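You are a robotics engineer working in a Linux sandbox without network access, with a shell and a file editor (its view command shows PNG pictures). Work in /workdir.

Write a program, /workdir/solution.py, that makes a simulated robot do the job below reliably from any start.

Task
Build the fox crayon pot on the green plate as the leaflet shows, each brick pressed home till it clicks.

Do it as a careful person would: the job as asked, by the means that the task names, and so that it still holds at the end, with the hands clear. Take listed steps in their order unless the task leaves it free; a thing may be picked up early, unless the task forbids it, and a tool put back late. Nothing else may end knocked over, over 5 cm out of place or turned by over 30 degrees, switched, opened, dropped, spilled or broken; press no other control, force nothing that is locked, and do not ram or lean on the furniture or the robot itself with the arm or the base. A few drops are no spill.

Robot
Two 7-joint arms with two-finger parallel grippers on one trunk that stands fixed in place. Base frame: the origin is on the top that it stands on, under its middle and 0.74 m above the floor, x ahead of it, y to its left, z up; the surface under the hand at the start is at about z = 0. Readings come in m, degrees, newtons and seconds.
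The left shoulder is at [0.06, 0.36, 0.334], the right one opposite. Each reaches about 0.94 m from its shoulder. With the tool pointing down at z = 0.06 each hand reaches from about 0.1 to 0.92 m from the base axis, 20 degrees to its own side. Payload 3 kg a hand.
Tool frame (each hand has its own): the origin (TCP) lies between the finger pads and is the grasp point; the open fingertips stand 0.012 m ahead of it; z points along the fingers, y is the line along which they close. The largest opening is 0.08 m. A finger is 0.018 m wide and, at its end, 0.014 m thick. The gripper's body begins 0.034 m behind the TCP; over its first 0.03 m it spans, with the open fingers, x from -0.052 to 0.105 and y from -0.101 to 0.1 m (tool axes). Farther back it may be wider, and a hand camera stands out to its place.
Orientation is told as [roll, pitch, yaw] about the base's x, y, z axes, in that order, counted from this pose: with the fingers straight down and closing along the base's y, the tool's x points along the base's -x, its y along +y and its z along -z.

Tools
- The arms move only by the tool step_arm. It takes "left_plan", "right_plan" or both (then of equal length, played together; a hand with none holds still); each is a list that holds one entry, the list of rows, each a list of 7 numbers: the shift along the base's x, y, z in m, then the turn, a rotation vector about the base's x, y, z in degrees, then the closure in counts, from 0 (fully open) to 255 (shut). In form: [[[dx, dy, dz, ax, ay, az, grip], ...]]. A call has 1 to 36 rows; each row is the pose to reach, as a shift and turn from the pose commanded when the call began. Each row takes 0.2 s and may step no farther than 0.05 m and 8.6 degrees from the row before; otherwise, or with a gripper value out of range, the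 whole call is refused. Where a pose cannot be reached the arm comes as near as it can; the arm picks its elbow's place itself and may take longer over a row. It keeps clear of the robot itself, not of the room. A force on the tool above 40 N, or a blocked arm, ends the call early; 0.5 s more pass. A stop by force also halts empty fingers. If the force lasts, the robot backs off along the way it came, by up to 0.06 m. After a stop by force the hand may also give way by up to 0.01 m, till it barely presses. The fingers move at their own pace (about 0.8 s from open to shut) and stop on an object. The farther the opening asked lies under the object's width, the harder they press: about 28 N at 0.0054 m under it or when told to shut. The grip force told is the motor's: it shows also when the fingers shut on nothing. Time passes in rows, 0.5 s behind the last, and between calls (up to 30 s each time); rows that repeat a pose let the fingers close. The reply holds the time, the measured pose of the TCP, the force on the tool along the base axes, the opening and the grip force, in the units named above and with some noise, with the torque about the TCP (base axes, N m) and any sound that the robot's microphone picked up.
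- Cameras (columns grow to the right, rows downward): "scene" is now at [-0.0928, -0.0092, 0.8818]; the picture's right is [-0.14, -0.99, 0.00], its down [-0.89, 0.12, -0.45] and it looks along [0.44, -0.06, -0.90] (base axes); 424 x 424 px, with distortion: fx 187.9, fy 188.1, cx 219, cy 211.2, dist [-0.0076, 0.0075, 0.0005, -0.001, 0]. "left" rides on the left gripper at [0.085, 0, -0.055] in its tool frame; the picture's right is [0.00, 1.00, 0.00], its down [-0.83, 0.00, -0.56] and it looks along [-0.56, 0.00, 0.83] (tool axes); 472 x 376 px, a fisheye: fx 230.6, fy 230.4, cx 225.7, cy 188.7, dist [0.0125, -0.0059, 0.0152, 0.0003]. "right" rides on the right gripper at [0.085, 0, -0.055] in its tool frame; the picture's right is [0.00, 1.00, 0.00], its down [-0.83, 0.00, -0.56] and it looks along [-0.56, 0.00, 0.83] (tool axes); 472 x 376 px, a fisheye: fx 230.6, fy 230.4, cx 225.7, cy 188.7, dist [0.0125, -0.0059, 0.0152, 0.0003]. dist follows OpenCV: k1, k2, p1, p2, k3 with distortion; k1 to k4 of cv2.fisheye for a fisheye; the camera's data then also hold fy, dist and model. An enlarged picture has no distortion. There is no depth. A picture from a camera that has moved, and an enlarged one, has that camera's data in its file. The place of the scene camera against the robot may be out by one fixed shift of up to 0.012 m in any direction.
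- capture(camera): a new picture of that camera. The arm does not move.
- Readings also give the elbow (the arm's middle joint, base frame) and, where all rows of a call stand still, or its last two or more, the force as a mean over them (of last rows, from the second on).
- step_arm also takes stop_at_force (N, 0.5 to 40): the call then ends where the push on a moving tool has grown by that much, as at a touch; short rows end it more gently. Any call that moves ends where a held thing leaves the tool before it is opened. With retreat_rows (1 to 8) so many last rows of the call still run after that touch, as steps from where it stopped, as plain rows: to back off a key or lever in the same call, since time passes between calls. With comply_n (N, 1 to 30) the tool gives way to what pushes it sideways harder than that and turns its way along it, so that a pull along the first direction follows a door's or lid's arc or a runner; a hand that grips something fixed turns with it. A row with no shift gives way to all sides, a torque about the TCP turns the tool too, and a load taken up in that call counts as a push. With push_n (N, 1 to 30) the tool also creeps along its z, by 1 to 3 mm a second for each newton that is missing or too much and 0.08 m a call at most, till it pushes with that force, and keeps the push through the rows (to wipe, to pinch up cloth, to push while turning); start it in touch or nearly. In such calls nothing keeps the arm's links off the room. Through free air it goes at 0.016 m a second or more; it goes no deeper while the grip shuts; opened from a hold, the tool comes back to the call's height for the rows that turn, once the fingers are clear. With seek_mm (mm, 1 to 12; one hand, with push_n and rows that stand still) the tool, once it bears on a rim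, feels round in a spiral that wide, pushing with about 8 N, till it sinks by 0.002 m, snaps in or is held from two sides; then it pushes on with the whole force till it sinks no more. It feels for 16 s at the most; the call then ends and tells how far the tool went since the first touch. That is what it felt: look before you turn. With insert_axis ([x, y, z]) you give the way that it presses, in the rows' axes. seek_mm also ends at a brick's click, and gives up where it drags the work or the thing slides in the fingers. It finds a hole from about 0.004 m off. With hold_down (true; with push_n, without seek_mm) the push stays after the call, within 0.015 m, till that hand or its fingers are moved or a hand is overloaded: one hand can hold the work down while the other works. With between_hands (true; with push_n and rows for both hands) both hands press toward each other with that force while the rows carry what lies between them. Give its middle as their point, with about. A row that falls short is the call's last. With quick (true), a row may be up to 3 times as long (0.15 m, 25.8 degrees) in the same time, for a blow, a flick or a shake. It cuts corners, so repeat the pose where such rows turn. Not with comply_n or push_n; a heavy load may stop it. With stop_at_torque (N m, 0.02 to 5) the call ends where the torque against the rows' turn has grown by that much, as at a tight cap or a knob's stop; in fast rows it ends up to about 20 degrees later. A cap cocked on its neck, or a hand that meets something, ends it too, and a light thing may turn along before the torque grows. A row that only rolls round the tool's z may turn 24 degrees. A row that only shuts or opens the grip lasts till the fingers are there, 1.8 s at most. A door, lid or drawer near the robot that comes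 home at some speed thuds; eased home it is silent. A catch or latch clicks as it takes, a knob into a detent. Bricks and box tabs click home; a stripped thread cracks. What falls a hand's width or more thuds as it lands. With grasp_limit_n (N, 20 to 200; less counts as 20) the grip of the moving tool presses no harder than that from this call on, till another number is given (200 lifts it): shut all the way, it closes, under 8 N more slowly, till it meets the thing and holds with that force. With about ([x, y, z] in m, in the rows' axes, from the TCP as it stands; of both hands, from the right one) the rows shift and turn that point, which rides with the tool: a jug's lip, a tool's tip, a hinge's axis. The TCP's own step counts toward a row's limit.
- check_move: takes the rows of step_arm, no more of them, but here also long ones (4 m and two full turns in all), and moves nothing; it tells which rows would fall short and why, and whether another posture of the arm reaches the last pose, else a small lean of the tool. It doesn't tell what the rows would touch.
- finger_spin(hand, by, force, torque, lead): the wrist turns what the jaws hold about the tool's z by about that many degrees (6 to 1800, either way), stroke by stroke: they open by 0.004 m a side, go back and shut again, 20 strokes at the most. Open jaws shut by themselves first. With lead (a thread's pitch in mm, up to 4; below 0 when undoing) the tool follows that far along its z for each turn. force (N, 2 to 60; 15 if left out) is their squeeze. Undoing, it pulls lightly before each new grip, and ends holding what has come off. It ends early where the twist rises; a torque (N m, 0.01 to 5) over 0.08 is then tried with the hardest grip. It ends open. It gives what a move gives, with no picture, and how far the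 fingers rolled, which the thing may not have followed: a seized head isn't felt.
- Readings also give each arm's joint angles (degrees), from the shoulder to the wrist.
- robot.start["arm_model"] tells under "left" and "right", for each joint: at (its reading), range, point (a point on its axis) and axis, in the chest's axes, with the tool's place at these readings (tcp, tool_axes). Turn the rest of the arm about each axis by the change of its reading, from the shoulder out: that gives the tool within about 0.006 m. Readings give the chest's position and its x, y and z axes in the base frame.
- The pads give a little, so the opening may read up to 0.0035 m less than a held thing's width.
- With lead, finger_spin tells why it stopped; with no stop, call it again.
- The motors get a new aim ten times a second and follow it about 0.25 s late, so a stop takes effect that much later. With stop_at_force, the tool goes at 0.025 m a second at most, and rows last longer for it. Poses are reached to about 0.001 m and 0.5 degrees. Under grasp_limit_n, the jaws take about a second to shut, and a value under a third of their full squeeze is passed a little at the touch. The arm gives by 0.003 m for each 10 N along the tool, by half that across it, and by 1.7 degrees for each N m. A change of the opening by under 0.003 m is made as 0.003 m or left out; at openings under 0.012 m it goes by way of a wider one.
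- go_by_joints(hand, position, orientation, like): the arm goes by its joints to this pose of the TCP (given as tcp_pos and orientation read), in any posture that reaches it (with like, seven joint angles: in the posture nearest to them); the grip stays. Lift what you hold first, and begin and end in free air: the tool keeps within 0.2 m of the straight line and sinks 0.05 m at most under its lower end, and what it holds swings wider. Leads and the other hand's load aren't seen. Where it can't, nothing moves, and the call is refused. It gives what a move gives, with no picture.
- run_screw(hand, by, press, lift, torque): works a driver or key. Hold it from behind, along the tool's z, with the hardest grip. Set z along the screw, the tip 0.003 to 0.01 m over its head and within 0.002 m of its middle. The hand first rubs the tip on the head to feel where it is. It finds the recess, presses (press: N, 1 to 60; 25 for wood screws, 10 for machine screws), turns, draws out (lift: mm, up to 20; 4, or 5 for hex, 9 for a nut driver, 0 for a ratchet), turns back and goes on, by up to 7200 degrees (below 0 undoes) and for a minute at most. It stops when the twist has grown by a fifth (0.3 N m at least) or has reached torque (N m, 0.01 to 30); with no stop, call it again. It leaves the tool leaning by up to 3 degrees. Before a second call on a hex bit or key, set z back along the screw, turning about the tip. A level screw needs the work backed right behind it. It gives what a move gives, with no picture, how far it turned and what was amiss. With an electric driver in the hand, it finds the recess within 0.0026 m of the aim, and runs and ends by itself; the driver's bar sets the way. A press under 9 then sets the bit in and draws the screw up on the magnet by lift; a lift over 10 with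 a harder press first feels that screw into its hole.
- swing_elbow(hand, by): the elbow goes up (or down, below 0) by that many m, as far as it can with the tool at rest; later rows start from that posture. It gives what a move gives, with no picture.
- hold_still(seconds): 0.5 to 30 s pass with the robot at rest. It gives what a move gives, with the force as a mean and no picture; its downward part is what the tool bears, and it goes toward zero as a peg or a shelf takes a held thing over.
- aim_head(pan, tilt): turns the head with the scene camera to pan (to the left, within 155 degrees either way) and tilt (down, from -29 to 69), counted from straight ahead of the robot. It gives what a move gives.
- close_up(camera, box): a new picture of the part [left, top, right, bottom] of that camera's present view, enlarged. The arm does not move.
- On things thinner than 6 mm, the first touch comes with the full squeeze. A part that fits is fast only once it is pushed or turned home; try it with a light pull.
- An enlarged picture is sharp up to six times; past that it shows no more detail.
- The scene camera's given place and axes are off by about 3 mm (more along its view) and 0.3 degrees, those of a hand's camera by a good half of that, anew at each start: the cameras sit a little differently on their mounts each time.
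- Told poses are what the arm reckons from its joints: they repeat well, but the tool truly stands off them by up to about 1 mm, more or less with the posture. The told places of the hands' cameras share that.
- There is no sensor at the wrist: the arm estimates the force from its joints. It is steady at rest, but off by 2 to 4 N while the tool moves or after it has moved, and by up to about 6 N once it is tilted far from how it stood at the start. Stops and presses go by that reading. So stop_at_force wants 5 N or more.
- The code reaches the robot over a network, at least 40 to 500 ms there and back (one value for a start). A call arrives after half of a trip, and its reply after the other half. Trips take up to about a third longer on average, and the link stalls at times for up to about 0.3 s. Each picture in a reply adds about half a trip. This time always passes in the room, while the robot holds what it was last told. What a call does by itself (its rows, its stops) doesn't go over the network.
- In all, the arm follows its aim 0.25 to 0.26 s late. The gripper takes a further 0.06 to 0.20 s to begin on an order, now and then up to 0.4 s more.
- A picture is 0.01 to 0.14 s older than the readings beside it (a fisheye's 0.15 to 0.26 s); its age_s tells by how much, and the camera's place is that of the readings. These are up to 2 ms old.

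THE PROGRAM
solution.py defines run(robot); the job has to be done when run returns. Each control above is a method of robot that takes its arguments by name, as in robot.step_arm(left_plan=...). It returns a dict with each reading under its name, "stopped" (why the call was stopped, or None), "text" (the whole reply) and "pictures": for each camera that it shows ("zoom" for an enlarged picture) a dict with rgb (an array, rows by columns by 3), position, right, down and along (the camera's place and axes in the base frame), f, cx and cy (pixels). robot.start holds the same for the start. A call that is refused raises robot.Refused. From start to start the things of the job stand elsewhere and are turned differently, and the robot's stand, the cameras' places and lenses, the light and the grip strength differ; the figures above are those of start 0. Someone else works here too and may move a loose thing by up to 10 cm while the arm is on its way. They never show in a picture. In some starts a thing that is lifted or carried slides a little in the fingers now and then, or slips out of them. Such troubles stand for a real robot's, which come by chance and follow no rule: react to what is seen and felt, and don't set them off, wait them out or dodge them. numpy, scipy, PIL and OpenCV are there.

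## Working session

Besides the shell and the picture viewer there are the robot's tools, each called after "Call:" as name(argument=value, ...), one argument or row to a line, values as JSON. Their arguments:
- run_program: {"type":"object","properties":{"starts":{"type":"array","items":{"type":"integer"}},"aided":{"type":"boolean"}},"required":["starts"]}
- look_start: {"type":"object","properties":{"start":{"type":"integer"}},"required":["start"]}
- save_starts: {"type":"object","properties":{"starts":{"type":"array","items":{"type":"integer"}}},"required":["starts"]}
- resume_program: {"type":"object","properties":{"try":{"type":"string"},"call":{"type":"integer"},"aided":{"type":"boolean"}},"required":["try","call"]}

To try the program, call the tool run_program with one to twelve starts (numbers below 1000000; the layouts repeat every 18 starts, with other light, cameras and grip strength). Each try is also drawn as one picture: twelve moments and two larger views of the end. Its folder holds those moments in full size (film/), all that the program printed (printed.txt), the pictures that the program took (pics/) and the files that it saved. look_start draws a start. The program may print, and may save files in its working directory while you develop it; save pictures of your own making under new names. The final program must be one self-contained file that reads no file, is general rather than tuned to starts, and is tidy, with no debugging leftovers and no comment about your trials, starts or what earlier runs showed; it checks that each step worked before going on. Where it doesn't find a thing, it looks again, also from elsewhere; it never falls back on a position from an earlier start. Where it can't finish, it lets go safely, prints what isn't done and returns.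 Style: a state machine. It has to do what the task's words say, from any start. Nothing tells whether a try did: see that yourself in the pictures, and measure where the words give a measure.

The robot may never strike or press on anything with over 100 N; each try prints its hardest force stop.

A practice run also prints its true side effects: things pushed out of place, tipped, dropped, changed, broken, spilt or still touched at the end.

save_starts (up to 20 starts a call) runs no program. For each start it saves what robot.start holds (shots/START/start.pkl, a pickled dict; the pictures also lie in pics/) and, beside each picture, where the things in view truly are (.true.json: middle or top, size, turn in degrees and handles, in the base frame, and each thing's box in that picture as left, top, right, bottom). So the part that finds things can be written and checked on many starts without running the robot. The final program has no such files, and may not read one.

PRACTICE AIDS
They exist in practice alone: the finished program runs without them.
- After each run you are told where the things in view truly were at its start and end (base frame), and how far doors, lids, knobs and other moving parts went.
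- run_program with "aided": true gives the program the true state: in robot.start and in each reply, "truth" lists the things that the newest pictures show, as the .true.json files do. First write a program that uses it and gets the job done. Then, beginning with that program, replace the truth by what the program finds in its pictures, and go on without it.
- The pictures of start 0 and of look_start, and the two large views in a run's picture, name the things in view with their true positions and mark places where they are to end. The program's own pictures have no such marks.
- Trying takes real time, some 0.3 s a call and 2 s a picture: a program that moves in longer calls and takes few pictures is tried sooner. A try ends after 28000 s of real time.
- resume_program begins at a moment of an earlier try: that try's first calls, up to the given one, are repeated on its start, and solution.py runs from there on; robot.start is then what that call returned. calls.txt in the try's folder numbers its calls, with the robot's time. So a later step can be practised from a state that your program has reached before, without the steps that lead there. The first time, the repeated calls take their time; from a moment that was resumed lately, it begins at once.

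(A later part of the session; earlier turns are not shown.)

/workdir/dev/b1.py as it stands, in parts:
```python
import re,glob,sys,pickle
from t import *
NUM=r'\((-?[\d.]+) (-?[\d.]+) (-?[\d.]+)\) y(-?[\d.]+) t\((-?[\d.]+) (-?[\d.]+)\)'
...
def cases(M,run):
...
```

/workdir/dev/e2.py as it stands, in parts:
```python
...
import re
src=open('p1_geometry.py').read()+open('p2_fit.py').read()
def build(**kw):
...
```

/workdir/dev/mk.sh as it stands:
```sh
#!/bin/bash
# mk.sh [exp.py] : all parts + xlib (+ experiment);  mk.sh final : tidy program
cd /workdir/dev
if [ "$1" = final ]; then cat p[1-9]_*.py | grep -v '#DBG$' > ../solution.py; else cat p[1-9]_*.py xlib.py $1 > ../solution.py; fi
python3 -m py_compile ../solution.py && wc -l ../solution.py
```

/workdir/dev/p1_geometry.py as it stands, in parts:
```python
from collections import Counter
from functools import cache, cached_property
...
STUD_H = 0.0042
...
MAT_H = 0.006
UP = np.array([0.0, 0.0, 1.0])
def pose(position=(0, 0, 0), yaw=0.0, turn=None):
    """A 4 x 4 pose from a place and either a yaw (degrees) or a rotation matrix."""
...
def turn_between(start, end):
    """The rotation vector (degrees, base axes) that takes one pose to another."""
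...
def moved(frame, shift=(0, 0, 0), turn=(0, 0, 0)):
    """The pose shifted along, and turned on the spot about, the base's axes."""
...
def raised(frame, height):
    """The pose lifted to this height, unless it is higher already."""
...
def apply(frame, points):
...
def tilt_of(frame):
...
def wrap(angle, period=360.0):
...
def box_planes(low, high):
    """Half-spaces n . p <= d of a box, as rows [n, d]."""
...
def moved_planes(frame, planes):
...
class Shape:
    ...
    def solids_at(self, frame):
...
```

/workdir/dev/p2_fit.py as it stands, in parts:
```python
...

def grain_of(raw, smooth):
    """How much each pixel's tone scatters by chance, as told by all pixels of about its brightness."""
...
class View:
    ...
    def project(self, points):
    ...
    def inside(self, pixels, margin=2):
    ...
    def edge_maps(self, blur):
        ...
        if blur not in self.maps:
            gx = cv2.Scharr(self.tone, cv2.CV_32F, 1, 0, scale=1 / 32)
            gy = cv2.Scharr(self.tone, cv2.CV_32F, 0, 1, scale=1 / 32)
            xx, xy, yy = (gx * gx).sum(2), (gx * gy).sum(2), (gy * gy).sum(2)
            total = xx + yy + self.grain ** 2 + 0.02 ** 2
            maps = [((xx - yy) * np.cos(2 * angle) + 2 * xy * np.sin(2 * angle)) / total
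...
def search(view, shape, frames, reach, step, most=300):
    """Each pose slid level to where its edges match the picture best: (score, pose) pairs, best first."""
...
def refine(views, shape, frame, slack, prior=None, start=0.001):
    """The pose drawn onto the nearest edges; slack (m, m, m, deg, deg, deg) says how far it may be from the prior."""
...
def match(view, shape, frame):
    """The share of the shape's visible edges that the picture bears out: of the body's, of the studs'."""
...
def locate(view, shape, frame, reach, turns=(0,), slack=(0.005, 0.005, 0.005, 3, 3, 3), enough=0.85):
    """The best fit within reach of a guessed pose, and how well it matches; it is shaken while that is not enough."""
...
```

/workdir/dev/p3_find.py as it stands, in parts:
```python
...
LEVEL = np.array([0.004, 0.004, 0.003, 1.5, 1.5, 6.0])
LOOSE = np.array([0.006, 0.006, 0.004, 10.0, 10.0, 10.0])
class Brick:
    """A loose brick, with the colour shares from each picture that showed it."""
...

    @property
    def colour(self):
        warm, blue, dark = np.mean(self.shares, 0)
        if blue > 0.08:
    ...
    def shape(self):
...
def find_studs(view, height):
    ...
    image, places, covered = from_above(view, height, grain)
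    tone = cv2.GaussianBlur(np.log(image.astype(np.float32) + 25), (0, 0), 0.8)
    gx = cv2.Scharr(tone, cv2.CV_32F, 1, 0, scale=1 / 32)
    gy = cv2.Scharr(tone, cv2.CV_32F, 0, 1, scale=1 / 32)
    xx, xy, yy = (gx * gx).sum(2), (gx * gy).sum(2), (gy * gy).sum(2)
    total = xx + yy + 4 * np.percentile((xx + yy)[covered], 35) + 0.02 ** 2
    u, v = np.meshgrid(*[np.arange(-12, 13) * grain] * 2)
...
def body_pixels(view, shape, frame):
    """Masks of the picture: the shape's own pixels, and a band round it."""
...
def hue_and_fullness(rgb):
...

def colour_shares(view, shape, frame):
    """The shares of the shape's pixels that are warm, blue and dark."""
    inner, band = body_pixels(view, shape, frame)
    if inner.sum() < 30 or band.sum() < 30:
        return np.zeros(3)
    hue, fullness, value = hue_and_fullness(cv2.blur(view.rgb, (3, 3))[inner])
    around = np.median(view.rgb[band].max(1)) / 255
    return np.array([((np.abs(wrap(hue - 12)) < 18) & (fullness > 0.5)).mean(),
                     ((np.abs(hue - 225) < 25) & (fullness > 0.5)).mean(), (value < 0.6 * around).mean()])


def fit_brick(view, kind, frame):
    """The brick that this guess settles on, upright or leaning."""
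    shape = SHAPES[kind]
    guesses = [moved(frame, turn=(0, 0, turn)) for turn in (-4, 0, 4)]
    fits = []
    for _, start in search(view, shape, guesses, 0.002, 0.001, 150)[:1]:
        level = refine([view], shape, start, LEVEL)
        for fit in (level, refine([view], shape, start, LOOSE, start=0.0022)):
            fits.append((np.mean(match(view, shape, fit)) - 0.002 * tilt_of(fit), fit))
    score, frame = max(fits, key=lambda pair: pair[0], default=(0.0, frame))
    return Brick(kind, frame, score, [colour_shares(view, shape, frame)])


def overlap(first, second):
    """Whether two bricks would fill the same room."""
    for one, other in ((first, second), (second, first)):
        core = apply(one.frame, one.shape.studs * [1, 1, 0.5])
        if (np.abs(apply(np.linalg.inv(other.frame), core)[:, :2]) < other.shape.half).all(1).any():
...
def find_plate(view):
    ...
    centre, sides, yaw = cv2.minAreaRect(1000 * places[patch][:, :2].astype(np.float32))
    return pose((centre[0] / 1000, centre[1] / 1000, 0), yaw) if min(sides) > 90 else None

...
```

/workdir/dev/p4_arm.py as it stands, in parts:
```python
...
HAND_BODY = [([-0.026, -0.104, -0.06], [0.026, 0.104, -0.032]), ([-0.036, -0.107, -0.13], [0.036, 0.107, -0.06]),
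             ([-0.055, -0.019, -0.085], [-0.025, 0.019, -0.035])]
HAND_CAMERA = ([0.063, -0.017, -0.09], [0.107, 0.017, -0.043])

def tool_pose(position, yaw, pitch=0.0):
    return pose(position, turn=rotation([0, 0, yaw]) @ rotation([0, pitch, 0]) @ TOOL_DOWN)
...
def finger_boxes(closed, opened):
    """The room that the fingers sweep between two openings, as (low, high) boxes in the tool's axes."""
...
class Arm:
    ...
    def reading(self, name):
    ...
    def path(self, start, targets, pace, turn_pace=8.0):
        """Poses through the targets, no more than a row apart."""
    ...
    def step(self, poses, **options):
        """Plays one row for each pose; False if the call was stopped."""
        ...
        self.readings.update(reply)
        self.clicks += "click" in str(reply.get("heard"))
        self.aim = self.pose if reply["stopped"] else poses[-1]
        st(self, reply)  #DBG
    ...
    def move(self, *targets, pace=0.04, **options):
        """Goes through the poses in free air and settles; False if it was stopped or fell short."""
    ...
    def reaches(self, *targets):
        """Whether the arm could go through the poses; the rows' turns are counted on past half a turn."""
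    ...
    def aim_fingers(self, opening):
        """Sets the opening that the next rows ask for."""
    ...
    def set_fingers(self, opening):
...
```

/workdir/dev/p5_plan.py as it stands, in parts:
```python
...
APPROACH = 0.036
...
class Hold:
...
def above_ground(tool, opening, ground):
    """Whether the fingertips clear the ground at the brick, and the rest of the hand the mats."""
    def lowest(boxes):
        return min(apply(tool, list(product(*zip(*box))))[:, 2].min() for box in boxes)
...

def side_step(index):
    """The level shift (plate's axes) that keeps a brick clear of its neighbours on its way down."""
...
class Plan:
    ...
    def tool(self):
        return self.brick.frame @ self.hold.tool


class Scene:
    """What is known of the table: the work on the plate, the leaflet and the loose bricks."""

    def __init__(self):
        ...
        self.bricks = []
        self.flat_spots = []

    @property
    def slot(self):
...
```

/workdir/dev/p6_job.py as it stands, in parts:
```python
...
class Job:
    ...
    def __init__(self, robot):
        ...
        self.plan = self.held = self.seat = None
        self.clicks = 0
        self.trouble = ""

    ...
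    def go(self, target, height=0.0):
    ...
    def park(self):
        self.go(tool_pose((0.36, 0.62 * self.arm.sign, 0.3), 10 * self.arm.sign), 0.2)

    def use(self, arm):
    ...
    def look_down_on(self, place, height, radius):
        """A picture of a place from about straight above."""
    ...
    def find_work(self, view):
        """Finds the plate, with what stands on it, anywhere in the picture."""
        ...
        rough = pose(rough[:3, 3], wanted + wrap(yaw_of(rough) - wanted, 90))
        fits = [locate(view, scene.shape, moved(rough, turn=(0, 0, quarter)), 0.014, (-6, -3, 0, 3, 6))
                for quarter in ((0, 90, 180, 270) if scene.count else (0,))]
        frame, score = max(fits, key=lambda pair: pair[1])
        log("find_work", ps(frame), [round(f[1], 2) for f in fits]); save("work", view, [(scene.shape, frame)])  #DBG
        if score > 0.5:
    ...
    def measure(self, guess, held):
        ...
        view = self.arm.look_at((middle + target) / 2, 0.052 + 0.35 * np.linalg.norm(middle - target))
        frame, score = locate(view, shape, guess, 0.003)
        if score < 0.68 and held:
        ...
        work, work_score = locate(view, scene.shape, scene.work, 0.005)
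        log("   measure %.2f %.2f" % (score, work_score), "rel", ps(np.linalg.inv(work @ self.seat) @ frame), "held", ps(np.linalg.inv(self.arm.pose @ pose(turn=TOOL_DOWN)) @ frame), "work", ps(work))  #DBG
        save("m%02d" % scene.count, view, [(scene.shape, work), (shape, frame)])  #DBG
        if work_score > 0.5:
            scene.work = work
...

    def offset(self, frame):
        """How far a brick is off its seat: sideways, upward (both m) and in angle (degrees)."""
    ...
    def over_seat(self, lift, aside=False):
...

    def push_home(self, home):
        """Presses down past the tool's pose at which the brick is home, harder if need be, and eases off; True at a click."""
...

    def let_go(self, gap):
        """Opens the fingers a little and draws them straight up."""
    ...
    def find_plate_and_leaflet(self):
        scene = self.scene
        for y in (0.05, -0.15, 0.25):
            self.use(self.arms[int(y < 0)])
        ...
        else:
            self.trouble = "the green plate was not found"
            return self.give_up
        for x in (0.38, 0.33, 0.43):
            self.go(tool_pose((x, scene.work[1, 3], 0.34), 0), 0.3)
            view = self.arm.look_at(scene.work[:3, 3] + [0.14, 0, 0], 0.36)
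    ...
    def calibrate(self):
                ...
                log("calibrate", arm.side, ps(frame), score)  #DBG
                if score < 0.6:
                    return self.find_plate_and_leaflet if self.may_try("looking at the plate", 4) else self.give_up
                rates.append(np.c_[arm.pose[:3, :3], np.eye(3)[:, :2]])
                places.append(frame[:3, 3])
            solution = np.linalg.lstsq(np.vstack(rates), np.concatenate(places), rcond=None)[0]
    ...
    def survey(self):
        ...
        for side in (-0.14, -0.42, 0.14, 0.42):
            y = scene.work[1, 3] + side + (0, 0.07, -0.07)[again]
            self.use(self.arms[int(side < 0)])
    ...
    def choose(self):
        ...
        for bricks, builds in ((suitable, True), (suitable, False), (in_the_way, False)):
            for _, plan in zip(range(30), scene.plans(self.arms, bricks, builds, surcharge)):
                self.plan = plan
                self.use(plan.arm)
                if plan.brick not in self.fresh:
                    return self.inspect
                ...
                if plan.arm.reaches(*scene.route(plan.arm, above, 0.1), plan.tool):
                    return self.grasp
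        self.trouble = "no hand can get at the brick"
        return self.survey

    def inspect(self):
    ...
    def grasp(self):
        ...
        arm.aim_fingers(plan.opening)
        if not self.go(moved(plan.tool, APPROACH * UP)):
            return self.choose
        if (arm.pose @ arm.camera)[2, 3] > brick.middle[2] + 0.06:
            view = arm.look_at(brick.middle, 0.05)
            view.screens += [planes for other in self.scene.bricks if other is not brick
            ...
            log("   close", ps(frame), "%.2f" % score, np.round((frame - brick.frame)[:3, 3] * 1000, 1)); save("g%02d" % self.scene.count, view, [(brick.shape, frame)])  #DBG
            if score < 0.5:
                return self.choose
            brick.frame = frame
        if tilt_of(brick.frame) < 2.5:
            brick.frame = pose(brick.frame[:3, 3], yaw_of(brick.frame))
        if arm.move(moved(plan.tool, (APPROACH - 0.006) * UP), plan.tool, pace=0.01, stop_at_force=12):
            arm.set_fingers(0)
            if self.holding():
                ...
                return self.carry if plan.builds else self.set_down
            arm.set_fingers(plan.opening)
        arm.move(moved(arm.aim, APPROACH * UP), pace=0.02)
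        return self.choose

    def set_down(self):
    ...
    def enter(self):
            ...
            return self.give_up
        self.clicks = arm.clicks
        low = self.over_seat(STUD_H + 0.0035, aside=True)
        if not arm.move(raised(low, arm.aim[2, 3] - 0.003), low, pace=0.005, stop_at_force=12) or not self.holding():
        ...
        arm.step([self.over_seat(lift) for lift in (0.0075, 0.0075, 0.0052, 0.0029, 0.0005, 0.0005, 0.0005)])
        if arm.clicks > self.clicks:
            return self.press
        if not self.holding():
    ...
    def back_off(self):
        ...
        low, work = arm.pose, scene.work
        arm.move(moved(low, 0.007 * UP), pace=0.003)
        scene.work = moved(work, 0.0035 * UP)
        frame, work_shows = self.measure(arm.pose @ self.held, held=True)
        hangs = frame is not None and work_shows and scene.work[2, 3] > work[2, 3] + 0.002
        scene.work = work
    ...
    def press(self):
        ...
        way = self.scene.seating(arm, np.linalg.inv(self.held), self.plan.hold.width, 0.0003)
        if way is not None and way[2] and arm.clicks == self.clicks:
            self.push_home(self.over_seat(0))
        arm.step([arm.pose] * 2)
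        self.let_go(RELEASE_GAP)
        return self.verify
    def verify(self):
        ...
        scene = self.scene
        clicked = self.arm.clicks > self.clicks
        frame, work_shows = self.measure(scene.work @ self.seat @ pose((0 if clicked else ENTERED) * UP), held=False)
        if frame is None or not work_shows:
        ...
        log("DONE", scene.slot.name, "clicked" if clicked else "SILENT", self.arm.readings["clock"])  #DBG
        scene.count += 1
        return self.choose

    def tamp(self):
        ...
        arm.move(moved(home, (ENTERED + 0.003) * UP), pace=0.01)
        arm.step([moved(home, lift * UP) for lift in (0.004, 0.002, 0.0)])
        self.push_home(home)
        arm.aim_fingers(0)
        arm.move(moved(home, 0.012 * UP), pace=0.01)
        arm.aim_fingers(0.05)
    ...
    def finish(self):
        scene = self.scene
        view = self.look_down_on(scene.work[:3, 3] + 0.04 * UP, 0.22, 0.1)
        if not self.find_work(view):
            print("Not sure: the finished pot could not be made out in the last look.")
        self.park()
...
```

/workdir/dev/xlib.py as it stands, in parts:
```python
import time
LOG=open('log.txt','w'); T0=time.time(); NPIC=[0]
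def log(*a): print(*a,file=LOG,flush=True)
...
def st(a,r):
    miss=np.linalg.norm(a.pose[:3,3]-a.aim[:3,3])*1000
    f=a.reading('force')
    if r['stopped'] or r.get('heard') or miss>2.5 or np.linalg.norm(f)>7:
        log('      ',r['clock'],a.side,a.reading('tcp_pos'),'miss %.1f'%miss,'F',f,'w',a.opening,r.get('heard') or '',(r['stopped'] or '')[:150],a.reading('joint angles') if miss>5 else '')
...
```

```bash
cd /workdir/dev && python3 - <<'EOF'
def sub(path, pairs):
    s=open(path).read()
    for a,b in pairs:
        assert s.count(a)==1,(path,a,s.count(a))
        s=s.replace(a,b)
    open(path,'w').write(s)
def between(path,a,b):
    s=open(path).read(); i=s.index(a); return s[i:s.index(b,i)]
open('/workdir/dev/ed.py','w').write('''def sub(path, pairs):
    s=open(path).read()
    for a,b in pairs:
        assert s.count(a)==1,(path,a,s.count(a))
        s=s.replace(a,b)
    open(path,'w').write(s)
def between(path,a,b=None):
    s=open(path).read(); i=s.index(a); return s[i:s.index(b,i)] if b else s[i:]
''')
f='p3_find.py'
sub(f,[(between(f,"        warm, blue, dark = np.mean","    @property\n    def shape"),'''        orange, blue, dark, brown = np.mean(self.shares, 0)
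        if blue > 0.08:
            return "blue"
        if orange > 0.15:
            return "orange"
        if self.kind == "slope" and brown > 0.35:
            return "brown"
        return "black" if self.kind == "round" and dark > 0.25 else "white"

'''),
(between(f,"def colour_shares","def fit_brick"),'''def colour_shares(view, shape, frame):
    """The shares of the shape's pixels that are orange, blue, dark and brown, against the light round it."""
    inner, band = body_pixels(view, shape, frame)
    if inner.sum() < 30 or band.sum() < 30:
        return np.zeros(4)
    rgb = cv2.blur(view.rgb, (3, 3))[inner].astype(float)
    hue, fullness, _ = hue_and_fullness(rgb)
    around = np.median(view.rgb[band].max(1)) + 1.0
    value, warmth = rgb.max(1) / around, (rgb[:, 0] - rgb[:, 2]) / around
    reddish = np.abs(wrap(hue - 12)) < 20
    return np.mean([reddish & (fullness > 0.5) & (warmth > 0.75), (np.abs(hue - 225) < 25) & (fullness > 0.5), value < 0.6,
                    reddish & (fullness > 0.25) & (value < 1.05)], 1)


'''),
('''    tone = cv2.GaussianBlur(np.log(image.astype(np.float32) + 25), (0, 0), 0.8)
    gx = cv2.Scharr(tone, cv2.CV_32F, 1, 0, scale=1 / 32)
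    gy = cv2.Scharr(tone, cv2.CV_32F, 0, 1, scale=1 / 32)
    xx, xy, yy = (gx * gx).sum(2), (gx * gy).sum(2), (gy * gy).sum(2)
''','''    xx, xy, yy = slopes_of(cv2.GaussianBlur(np.log(image.astype(np.float32) + 25), (0, 0), 0.8))
'''),
(between(f,'    fits = []\n    for _, start in search(view, shape, guesses',"def overlap"),'''    fits = []
    for _, start in search(view, shape, guesses, 0.002, 0.001, 150)[:1]:
        level = refine([view], shape, start, LEVEL)
        for fit in (level, refine([view], shape, start, LOOSE, start=0.0022)):
            fits.append((np.sqrt(np.prod(match(view, shape, fit))) - 0.002 * tilt_of(fit), fit))
    score, frame = max(fits, key=lambda pair: pair[0], default=(0.0, frame))
    if 0.45 < score < 0.8:
        fit, better = locate(view, shape, frame, 0.002, slack=LOOSE, enough=0.8)
        score, frame = max((score, frame), (better - 0.002 * tilt_of(fit), fit), key=lambda pair: pair[0])
    return Brick(kind, frame, score, [colour_shares(view, shape, frame)])


'''),
("return pose((centre[0] / 1000, centre[1] / 1000, 0), yaw) if min(sides) > 90 else None","return pose((centre[0] / 1000, centre[1] / 1000, 0), yaw) if min(sides) > 50 and max(sides) > 90 else None"),
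])
f='p2_fit.py'
sub(f,[('''            gx = cv2.Scharr(self.tone, cv2.CV_32F, 1, 0, scale=1 / 32)
            gy = cv2.Scharr(self.tone, cv2.CV_32F, 0, 1, scale=1 / 32)
            xx, xy, yy = (gx * gx).sum(2), (gx * gy).sum(2), (gy * gy).sum(2)
''','''            xx, xy, yy = slopes_of(self.tone)
'''),
('def grain_of(','''def slopes_of(tone):
    """The products xx, xy and yy of a picture's slopes, summed over its colours."""
    gx = cv2.Scharr(tone, cv2.CV_32F, 1, 0, scale=1 / 32)
    gy = cv2.Scharr(tone, cv2.CV_32F, 0, 1, scale=1 / 32)
    return (gx * gx).sum(2), (gx * gy).sum(2), (gy * gy).sum(2)


def grain_of(''')])
f='p4_arm.py'
sub(f,[("        self.clicks = 0\n","        self.snaps = []\n"),
('''        self.clicks += "click" in str(reply.get("heard"))\n''','''        self.snaps += re.findall("click|pop", str(reply.get("heard")))\n'''),
('''def tool_pose(position''','''def corners_of(boxes):
    return np.array([corner for box in boxes for corner in product(*zip(*box))])


HAND_CORNERS = corners_of(HAND_BODY + [HAND_CAMERA])


def tool_pose(position'''),
])
sub('p1_geometry.py',[("from collections import Counter","import re\nfrom collections import Counter")])
f='p5_plan.py'
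sub(f,[(between(f,"    def lowest(boxes):","def side_step"),'''    fingers = corners_of(finger_boxes(opening, opening))
    return apply(tool, fingers)[:, 2].min() > ground + 0.002 and apply(tool, HAND_CORNERS)[:, 2].min() > MAT_H + 0.004


def strain(arm, tool):
    """What a pose costs the arm: more towards the ends of its reach and its wrist's range, and endless past them."""
    stretch, winding = arm.stretch(tool), abs(arm.winding(tool))
    bases = arm.shoulder[:2] * [[1, 1], [1, -1]]
    hand_to_base = np.linalg.norm(apply(tool, HAND_CORNERS)[:, None, :2] - bases, axis=2).min()
    wrist_to_other = np.linalg.norm(apply(tool, (0, 0, -0.25))[:2] - bases[1])
    if not 0.178 < stretch < 0.68 or winding > 145 or hand_to_base < 0.107 or wrist_to_other < 0.22:
        return np.inf
    return (60 * max(0.0, 0.225 - stretch) + 15 * max(0.0, stretch - 0.55) + 20 * max(0.0, 0.3 - wrist_to_other)
            + 120 * max(0.0, 0.125 - hand_to_base) + max(0.0, winding - 100) / 25 + winding / 400)


'''),
('''        return self.brick.frame @ self.hold.tool
''','''        return self.brick.frame @ self.hold.tool

    def is_like(self, other):
        return (self.arm is other.arm and np.linalg.norm((self.tool - other.tool)[:3, 3]) < 0.009
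                and np.linalg.norm(turn_between(self.tool, other.tool)) < 7)
'''),
("        self.flat_spots = []\n","        self.flat_spots = []\n        self.middle_y = None\n"),
])
f='p6_job.py'
sub(f,[("        self.clicks = 0\n","        self.barred = []\n"),
('''        self.go(tool_pose((0.36, 0.62 * self.arm.sign, 0.3), 10 * self.arm.sign), 0.2)
''','''        """Takes the hand out of the other's way, but no farther out than the mats reach."""
        middle, sign = self.scene.middle_y, self.arm.sign
        y = 0.4 * sign if middle is None else np.clip(middle + 0.53 * sign, -0.55, 0.55)
        self.go(tool_pose((0.38, y, 0.4), 0), 0.2)
'''),
('''        for y in (0.05, -0.15, 0.25):''','''        for y in (0.05, -0.1, 0.2):'''),
('''            self.trouble = "the green plate was not found"
            return self.give_up
''','''            self.trouble = "the green plate was not found"
            return self.give_up
        scene.middle_y = scene.work[1, 3]
'''),
("            y = scene.work[1, 3] + side + (0, 0.07, -0.07)[again]","            y = scene.middle_y + side + (0, 0.07, -0.07)[again]"),
('''0.014, (-6, -3, 0, 3, 6))''','''0.03, (-5, -2.5, 0, 2.5, 5), enough=0)'''),
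('''        frame, score = max(fits, key=lambda pair: pair[1])
        log("find_work"''','''        frame, score = locate(view, scene.shape, max(fits, key=lambda pair: pair[1])[0], 0.004, enough=0.7)
        log("find_work"'''),
(between(f,"        frame, score = locate(view, shape, guess, 0.003)","        log(\"   measure"),'''        hand = view.screens
        view.screens = hand + scene.shape.solids_at(scene.work)
        frame, score = locate(view, shape, guess, 0.003, enough=0.8)
        if score < 0.7 and held:
            across = self.arm.pose[:3, 1]
            slid = [locate(view, shape, moved(guess, -drop * UP, turn * across), 0.008, slack=LOOSE, enough=0)
                    for drop, turn in product((0, 0.004), (0, -8, 8, -18, 18))]
            frame, score = locate(view, shape, max(slid + [(frame, score)], key=lambda pair: pair[1])[0], 0.002, slack=LOOSE)
        view.screens = hand + shape.solids_at(frame) + [
            moved_planes(frame, box_planes(stud - [0.004, 0.004, 0], stud + 0.004)) for stud in shape.studs]
        work, work_score = locate(view, scene.shape, scene.work, 0.005, enough=0.7)
'''),
(between(f,"        if work_score > 0.5:","    def offset"),'''        if work_score > 0.55:
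            scene.work = work
        if score > 0.6 and held:
            self.held = np.linalg.inv(self.arm.pose) @ frame
        return frame if score > 0.6 else None, work_score > 0.55

'''),
(between(f,"    def push_home","    def let_go"),'''    def clicked(self):
        """Whether the brick has clicked, and nothing has popped off since."""
        return self.arm.snaps[-1:] == ["click"]

    def push_home(self, home):
        """Presses down past the tool's pose at which the brick is home, harder if need be, and eases off to a light push."""
        for depth in (0.0065, 0.0095):
            depths = (0.2 * depth, 0.5 * depth, 0.8 * depth, depth, depth, depth, 0.0042, 0.002, 0.002)
            self.arm.step(self.arm.path(self.arm.aim, [home], 0.004)[:-1] + [moved(home, -each * UP) for each in depths])
            if self.clicked():
                return

'''),
('''                self.plan = plan
                self.use(plan.arm)
                if plan.brick''','''                if any(map(plan.is_like, self.barred)):
                    continue
                self.plan = plan
                self.use(plan.arm)
                if plan.brick'''),
("zip(range(30), scene.plans","zip(range(60), scene.plans"),
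('''                    return self.grasp
        self.trouble''','''                    return self.grasp
                self.barred.append(plan)
        self.barred = []
        self.trouble'''),
('''        if not self.go(moved(plan.tool, APPROACH * UP)):
            return self.choose
''','''        if not self.go(moved(plan.tool, APPROACH * UP)):
            self.barred.append(plan)
            return self.choose
'''),
('''            if score < 0.5:
                return self.choose
            brick.frame = frame
''','''            if score < 0.6:
                return self.choose
            brick.frame = frame
'''),
('''        if arm.move(moved(plan.tool, (APPROACH - 0.006) * UP), plan.tool, pace=0.01, stop_at_force=12):
''','''        if arm.reaches(plan.tool) and arm.move(moved(plan.tool, (APPROACH - 0.006) * UP), plan.tool, pace=0.01, stop_at_force=12):
'''),
('''            arm.set_fingers(plan.opening)
        arm.move(moved(arm.aim, APPROACH * UP), pace=0.02)
''','''            arm.set_fingers(plan.opening)
        self.barred.append(plan)
        arm.move(raised(arm.aim, plan.tool[2, 3] + APPROACH), pace=0.02)
'''),
("        self.clicks = arm.clicks\n","        arm.snaps.clear()\n"),
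("        if arm.clicks > self.clicks:\n            return self.press","        if self.clicked():\n            return self.press"),
("arm.move(moved(low, 0.007 * UP), pace=0.003)\n        scene.work = moved(work, 0.0035 * UP)","arm.move(moved(low, 0.008 * UP), pace=0.003)\n        scene.work = moved(work, 0.004 * UP)"),
("hangs = frame is not None and work_shows and scene.work[2, 3] > work[2, 3] + 0.002","hangs = frame is not None and work_shows and self.offset(frame)[0] < 0.0015 and self.offset(frame)[1] < STUD_H + 0.001"),
('''way[2] and arm.clicks == self.clicks:
            self.push_home(self.over_seat(0))
        arm.step([arm.pose] * 2)
''','''way[2] and not self.clicked():
            self.push_home(self.over_seat(0))
'''),
("        clicked = self.arm.clicks > self.clicks\n","        clicked = self.clicked()\n"),
("        scene.count += 1\n","        scene.count += 1\n        self.barred = []\n"),
('''        arm.step([moved(home, lift * UP) for lift in (0.004, 0.002, 0.0)])
        self.push_home(home)
        arm.aim_fingers(0)
''','''        arm.snaps.clear()
        self.push_home(home)
'''),
('''        view = self.look_down_on(scene.work[:3, 3] + 0.04 * UP, 0.22, 0.1)
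        if not self.find_work(view):
''','''        view = self.look_down_on(scene.work[:3, 3] + 0.04 * UP, 0.22, 0.11)
        if not self.find_work(view):
'''),
])
s=open('xlib.py').read()
s=s.replace("    f=a.reading('force')\n","    f=a.reading('force'); e=a.reading('elbow')[1]*a.sign\n    if e>ELB[a.side]+0.02: ELB[a.side]=e; log('      elbow',a.side,a.reading('elbow'),a.reading('tcp_pos'))\n").replace("NPIC=[0]","NPIC=[0]; ELB={'left':0.4,'right':0.4}")
open('xlib.py','w').write(s)
EOF
./mk.sh; cat > b5.py <<'EOF'
from b1 import *
from collections import Counter
M=load(1,2,3)
for run in sys.argv[1:]:
    t=time.time(); found=[]
    for c in [c for c in cases(M,run) if c['type']=='survey'][:24]:
        v=M['View'](loadpic(c['f']))
        found+=M['find_bricks'](v,lambda p:v.inside(v.project(p),8)&(p[:,0]<0.5))
    found=M['best_apart'](found)
    print(run,sorted(Counter(b.colour+b.kind for b in found).items()),'min score %.2f'%min(b.score for b in found),'%.0fs'%(time.time()-t))
    print('  ',[(b.colour[:3]+b.kind[:2],np.round(b.shares[0],2).tolist()) for b in found if b.colour in('brown','blue','black') or b.colour=='orange' and b.shares[0][0]<0.8])
EOF
export OMP_NUM_THREADS=1 OPENBLAS_NUM_THREADS=1
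python3 b5.py 017_start0 017_start1 > /tmp/o1 & python3 b5.py 017_start2 017_start4 > /tmp/o2; wait; cat /tmp/o1 /tmp/o2
```

```text
1548 ../solution.py
017_start0 [('blackround', 1), ('blueround', 2), ('brownslope', 2), ('orangelong', 8), ('orangesquare', 3), ('whitelong', 6), ('whiteround', 1), ('whitesquare', 2)] min score 0.62 39s
   [('oralo', [0.79, 0.0, 0.0, 0.27]), ('blaro', [0.0, 0.0, 0.98, 0.0]), ('bluro', [0.0, 0.94, 0.0, 0.0]), ('brosl', [0.0, 0.0, 0.72, 0.86]), ('bluro', [0.0, 0.9, 0.18, 0.0]), ('brosl', [0.0, 0.0, 0.94, 0.86])]
017_start1 [('blackround', 1), ('blueround', 2), ('brownslope', 2), ('orangelong', 8), ('orangesquare', 3), ('whitelong', 6), ('whiteround', 1), ('whitesquare', 2)] min score 0.63 36s
   [('blaro', [0.0, 0.0, 1.0, 0.01]), ('bluro', [0.0, 0.85, 0.31, 0.0]), ('bluro', [0.0, 0.09, 0.03, 0.0]), ('brosl', [0.0, 0.0, 0.26, 0.96]), ('brosl', [0.0, 0.0, 0.18, 0.98])]
017_start2 [('blackround', 1), ('blueround', 2), ('brownslope', 2), ('orangelong', 8), ('orangesquare', 3), ('whitelong', 5), ('whiteround', 3), ('whitesquare', 2)] min score 0.56 45s
   [('bluro', [0.0, 0.86, 0.05, 0.0]), ('blaro', [0.0, 0.0, 1.0, 0.02]), ('bluro', [0.0, 0.24, 0.38, 0.02]), ('brosl', [0.0, 0.0, 0.1, 0.97]), ('brosl', [0.0, 0.0, 0.26, 0.97])]
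017_start4 [('blackround', 1), ('blueround', 2), ('brownslope', 2), ('orangelong', 8), ('orangesquare', 3), ('whitelong', 5), ('whiteround', 1), ('whitesquare', 2)] min score 0.63 44s
   [('bluro', [0.0, 0.91, 0.02, 0.0]), ('blaro', [0.0, 0.0, 0.97, 0.0]), ('bluro', [0.0, 0.91, 0.18, 0.0]), ('brosl', [0.0, 0.0, 0.36, 0.91]), ('brosl', [0.0, 0.0, 0.49, 0.88])]
```

```bash
cd /workdir/dev && cat > b6.py <<'EOF'
from b1 import *
M=load(1,2,3)
from collections import defaultdict
for run in sys.argv[1:]:
    cs=cases(M,run); G=defaultdict(list)
    known=[c for c in cs if c['type']=='inspect' and c['kind']=='round' and c['colour']!='white']
    firsts=[]
    for k in known:
        if all(np.linalg.norm((k['T']-f['T'])[:2,3])>0.02 for f in firsts): firsts.append(k)
    for c in cs:
        if c['type'] not in('survey','inspect','close'): continue
        pic=None
        for k in firsts:
            j=json.load(open(c['f'][:-3]+'json')); j['rgb']=np.zeros((472,472,3),'u1')
            q=np.array([j['right'],j['down'],j['along']])@(k['T'][:3,3]-j['position']); u=j['cx']+j['f']*q[0]/q[2]; w=j['cy']+j['f']*q[1]/q[2]
            if q[2]<0 or not(40<u<430 and 40<w<430): continue
            v=M['View'](loadpic(c['f'])); b=M['fit_brick'](v,'round',k['T'])
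            if b.score<0.65: continue
            inner,band=M['body_pixels'](v,b.shape,b.frame); p=cv2.blur(v.rgb,(5,5))[inner].astype(float)
            r=np.log((p[:,2]+8)/(p[:,0]+8))
            G[k['colour'],tuple((k['T'][:2,3]*1000).astype(int).tolist())].append((np.percentile(r,50),np.percentile(r,85),np.median(p.max(1))/np.median(v.rgb[band].max(1))))
    for k,v in G.items(): v=np.array(v); print(run,k,len(v),'min',v.min(0).round(2),'max',v.max(0).round(2))
EOF
export OMP_NUM_THREADS=1 OPENBLAS_NUM_THREADS=1
python3 b6.py 017_start0 017_start1 > /tmp/o1 & python3 b6.py 017_start2 017_start4 > /tmp/o2; wait; cat /tmp/o1 /tmp/o2; grep -A22 -m1 '^survey' ../runs/017_start1/log.txt | grep blue; python3 - <<'EOF'
import sys; sys.path.insert(0,'/workdir/dev')
from b1 import *
M=load(1,2,3); ims=[]
for c in [c for c in cases(M,'017_start1') if c['type']=='survey']:
    v=M['View'](loadpic(c['f']))
    for b in M['find_bricks'](v,lambda p:v.inside(v.project(p),8)&(p[:,0]<0.5)):
        if b.kind=='round' and b.colour in('blue','black'):
            inner,band=M['body_pixels'](v,b.shape,b.frame); p=cv2.blur(v.rgb,(5,5))[inner].astype(float); r=np.log((p[:,2]+8)/(p[:,0]+8))
            print(ps(M,b.frame)[:24],b.shares[0].round(2),np.percentile(r,[50,85]).round(2),np.median(p,0),np.median(v.rgb[band],0))
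EOF
```

```text
017_start0 ('blue', (202, -263)) 26 min [0.48 0.85 0.82] max [1.2  1.34 1.13]
017_start0 ('black', (380, 342)) 6 min [0.06 0.11 0.26] max [1.37 1.61 1.03]
017_start0 ('blue', (252, 341)) 4 min [0.8  1.   1.01] max [1.52 1.61 1.09]
017_start0 ('blue', (219, -70)) 2 min [0.98 1.21 0.78] max [1.12 1.3  0.8 ]
017_start0 ('blue', (222, -8)) 1 min [1.13 1.23 0.79] max [1.13 1.23 0.79]
017_start1 ('black', (469, 347)) 5 min [-0.14 -0.04  0.28] max [-0.1   0.03  0.32]
017_start2 ('blue', (170, -207)) 5 min [0.28 0.67 0.57] max [1.02 1.13 0.77]
017_start2 ('blue', (241, 412)) 8 min [0.25 0.45 0.98] max [1.32 1.42 1.32]
017_start2 ('black', (439, 259)) 4 min [-0.13 -0.03  0.27] max [-0.1   0.    0.31]
017_start2 ('blue', (313, -166)) 2 min [0.89 1.05 0.87] max [0.97 1.21 0.99]
017_start2 ('blue', (379, 303)) 2 min [1.03 1.27 0.91] max [1.2  1.44 1.02]
017_start4 ('blue', (198, -227)) 21 min [0.86 0.98 0.68] max [1.09 1.35 0.88]
017_start4 ('black', (311, 125)) 6 min [-0.1   0.03  0.26] max [0.04 0.14 0.39]
017_start4 ('blue', (326, 196)) 9 min [-1.95 -1.47  1.  ] max [1.32 1.58 1.58]
017_start4 ('blue', (250, 341)) 6 min [0.48 0.69 0.64] max [1.45 1.54 1.1 ]
017_start4 ('blue', (202, -47)) 2 min [0.78 1.   0.61] max [0.86 1.09 0.65]
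survey [('blackround', 1), ('blueround', 1), ('brownslope', 2), ('orangelong', 8), ('orangesquare', 3), ('whitelong', 1), ('whiteround', 1), ('whitesquare', 2)]
    blue round (266.59 -85.14 -13.55) y78.39 t(2.73 -1.69) 0.73 [[0.0, 0.09, 0.03]]
(264.03 -85.33 -15.94) y [0.   0.09 0.03 0.  ] [0.18 0.4 ] [ 93.  93. 113.] [83. 72. 52.]
(263.97 -85.30 -15.86) y [0.   0.09 0.03 0.  ] [0.18 0.4 ] [ 98.   98.5 119. ] [89. 76. 54.]
(207.71 370.65 -2.51) ya [0.   0.76 0.45 0.  ] [0.84 1.02] [ 46.  66. 114.] [168. 146. 125.]
(469.88 351.51 1.05) yaw [0.   0.   1.   0.02] [-0.12  0.02] [37. 35. 32.] [124. 123. 115.]
(208.82 365.95 -0.51) ya [0.   0.85 0.31 0.  ] [1.11 1.33] [ 32.  56. 109.] [148. 126.  99.]
(208.78 366.07 -0.44) ya [0.   0.84 0.31 0.  ] [1.12 1.31] [ 35.  62. 119.] [159. 136. 107.]
(470.04 347.39 -0.36) ya [0.   0.   1.   0.01] [-0.14  0.02] [35. 33. 29.] [109. 107. 103.]
```

```bash
cd /workdir/dev && python3 - <<'EOF'
from ed import *
f='p3_find.py'
sub(f,[(between(f,"        orange, blue, dark, brown = np.mean","    @property\n    def shape"),'''        orange, blue, dark, brown, white = np.mean(self.shares, 0)
        if self.kind == "round" and dark > 0.7 and blue < 0.4:
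            return "black"
        fitting = (("orange", orange > 0.15), ("blue", blue > 0.12 and self.kind == "round"),
                   ("brown", brown > 0.35 and self.kind == "slope"), ("white", white > 0.3), ("black", dark > 0.25))
        return next((colour for colour, fits in fitting if fits), "unknown")

'''),
("are orange, blue, dark and brown, against","are orange, blue, dark, brown and white, against"),
("np.zeros(4)","np.zeros(5)"),
('''(np.abs(hue - 225) < 25) & (fullness > 0.5), value < 0.6,
                    reddish & (fullness > 0.25) & (value < 1.05)], 1)''','''rgb[:, 2] + 8 > 1.35 * (rgb[:, 0] + 8), value < 0.6,
                    reddish & (fullness > 0.25) & (value < 1.05), (fullness < 0.4) & (value > 0.9)], 1)'''),
('''    return Brick(kind, frame, score, [colour_shares(view, shape, frame)])
''','''    shares = colour_shares(view, shape, frame)
    lowest = apply(frame, shape.body_edges[:, :3])[:, 2].min()
    if lowest < 0 or lowest > MAT_H and score < 0.8:
        sight = frame[:3, 3] - view.eye
        frame = moved(frame, sight / sight[2] * (np.clip(lowest, 0, MAT_H) - lowest))
    return Brick(kind, frame, score, [shares])
'''),
])
EOF
./mk.sh; export OMP_NUM_THREADS=1 OPENBLAS_NUM_THREADS=1; sed -i '$d' b5.py
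python3 b5.py 017_start0 017_start1 > /tmp/o1 & python3 b5.py 017_start2 017_start4 > /tmp/o2; wait; cat /tmp/o1 /tmp/o2
```

```text
1551 ../solution.py
017_start0 [('blackround', 1), ('blueround', 11), ('brownslope', 2), ('orangelong', 8), ('orangesquare', 3), ('whitelong', 1), ('whiteround', 1), ('whitesquare', 2)] min score 0.56 69s
017_start1 [('blackround', 2), ('blueround', 3), ('brownslope', 2), ('orangelong', 8), ('orangesquare', 3), ('whitelong', 3), ('whiteround', 2), ('whitesquare', 2)] min score 0.55 72s
017_start2 [('blackround', 1), ('blueround', 10), ('brownslope', 2), ('orangelong', 8), ('orangesquare', 3), ('whitelong', 1), ('whiteround', 1), ('whitesquare', 2)] min score 0.56 100s
017_start4 [('blackround', 1), ('blueround', 9), ('brownslope', 2), ('orangelong', 8), ('orangesquare', 3), ('whitelong', 1), ('whiteround', 1), ('whitesquare', 2)] min score 0.55 69s
```

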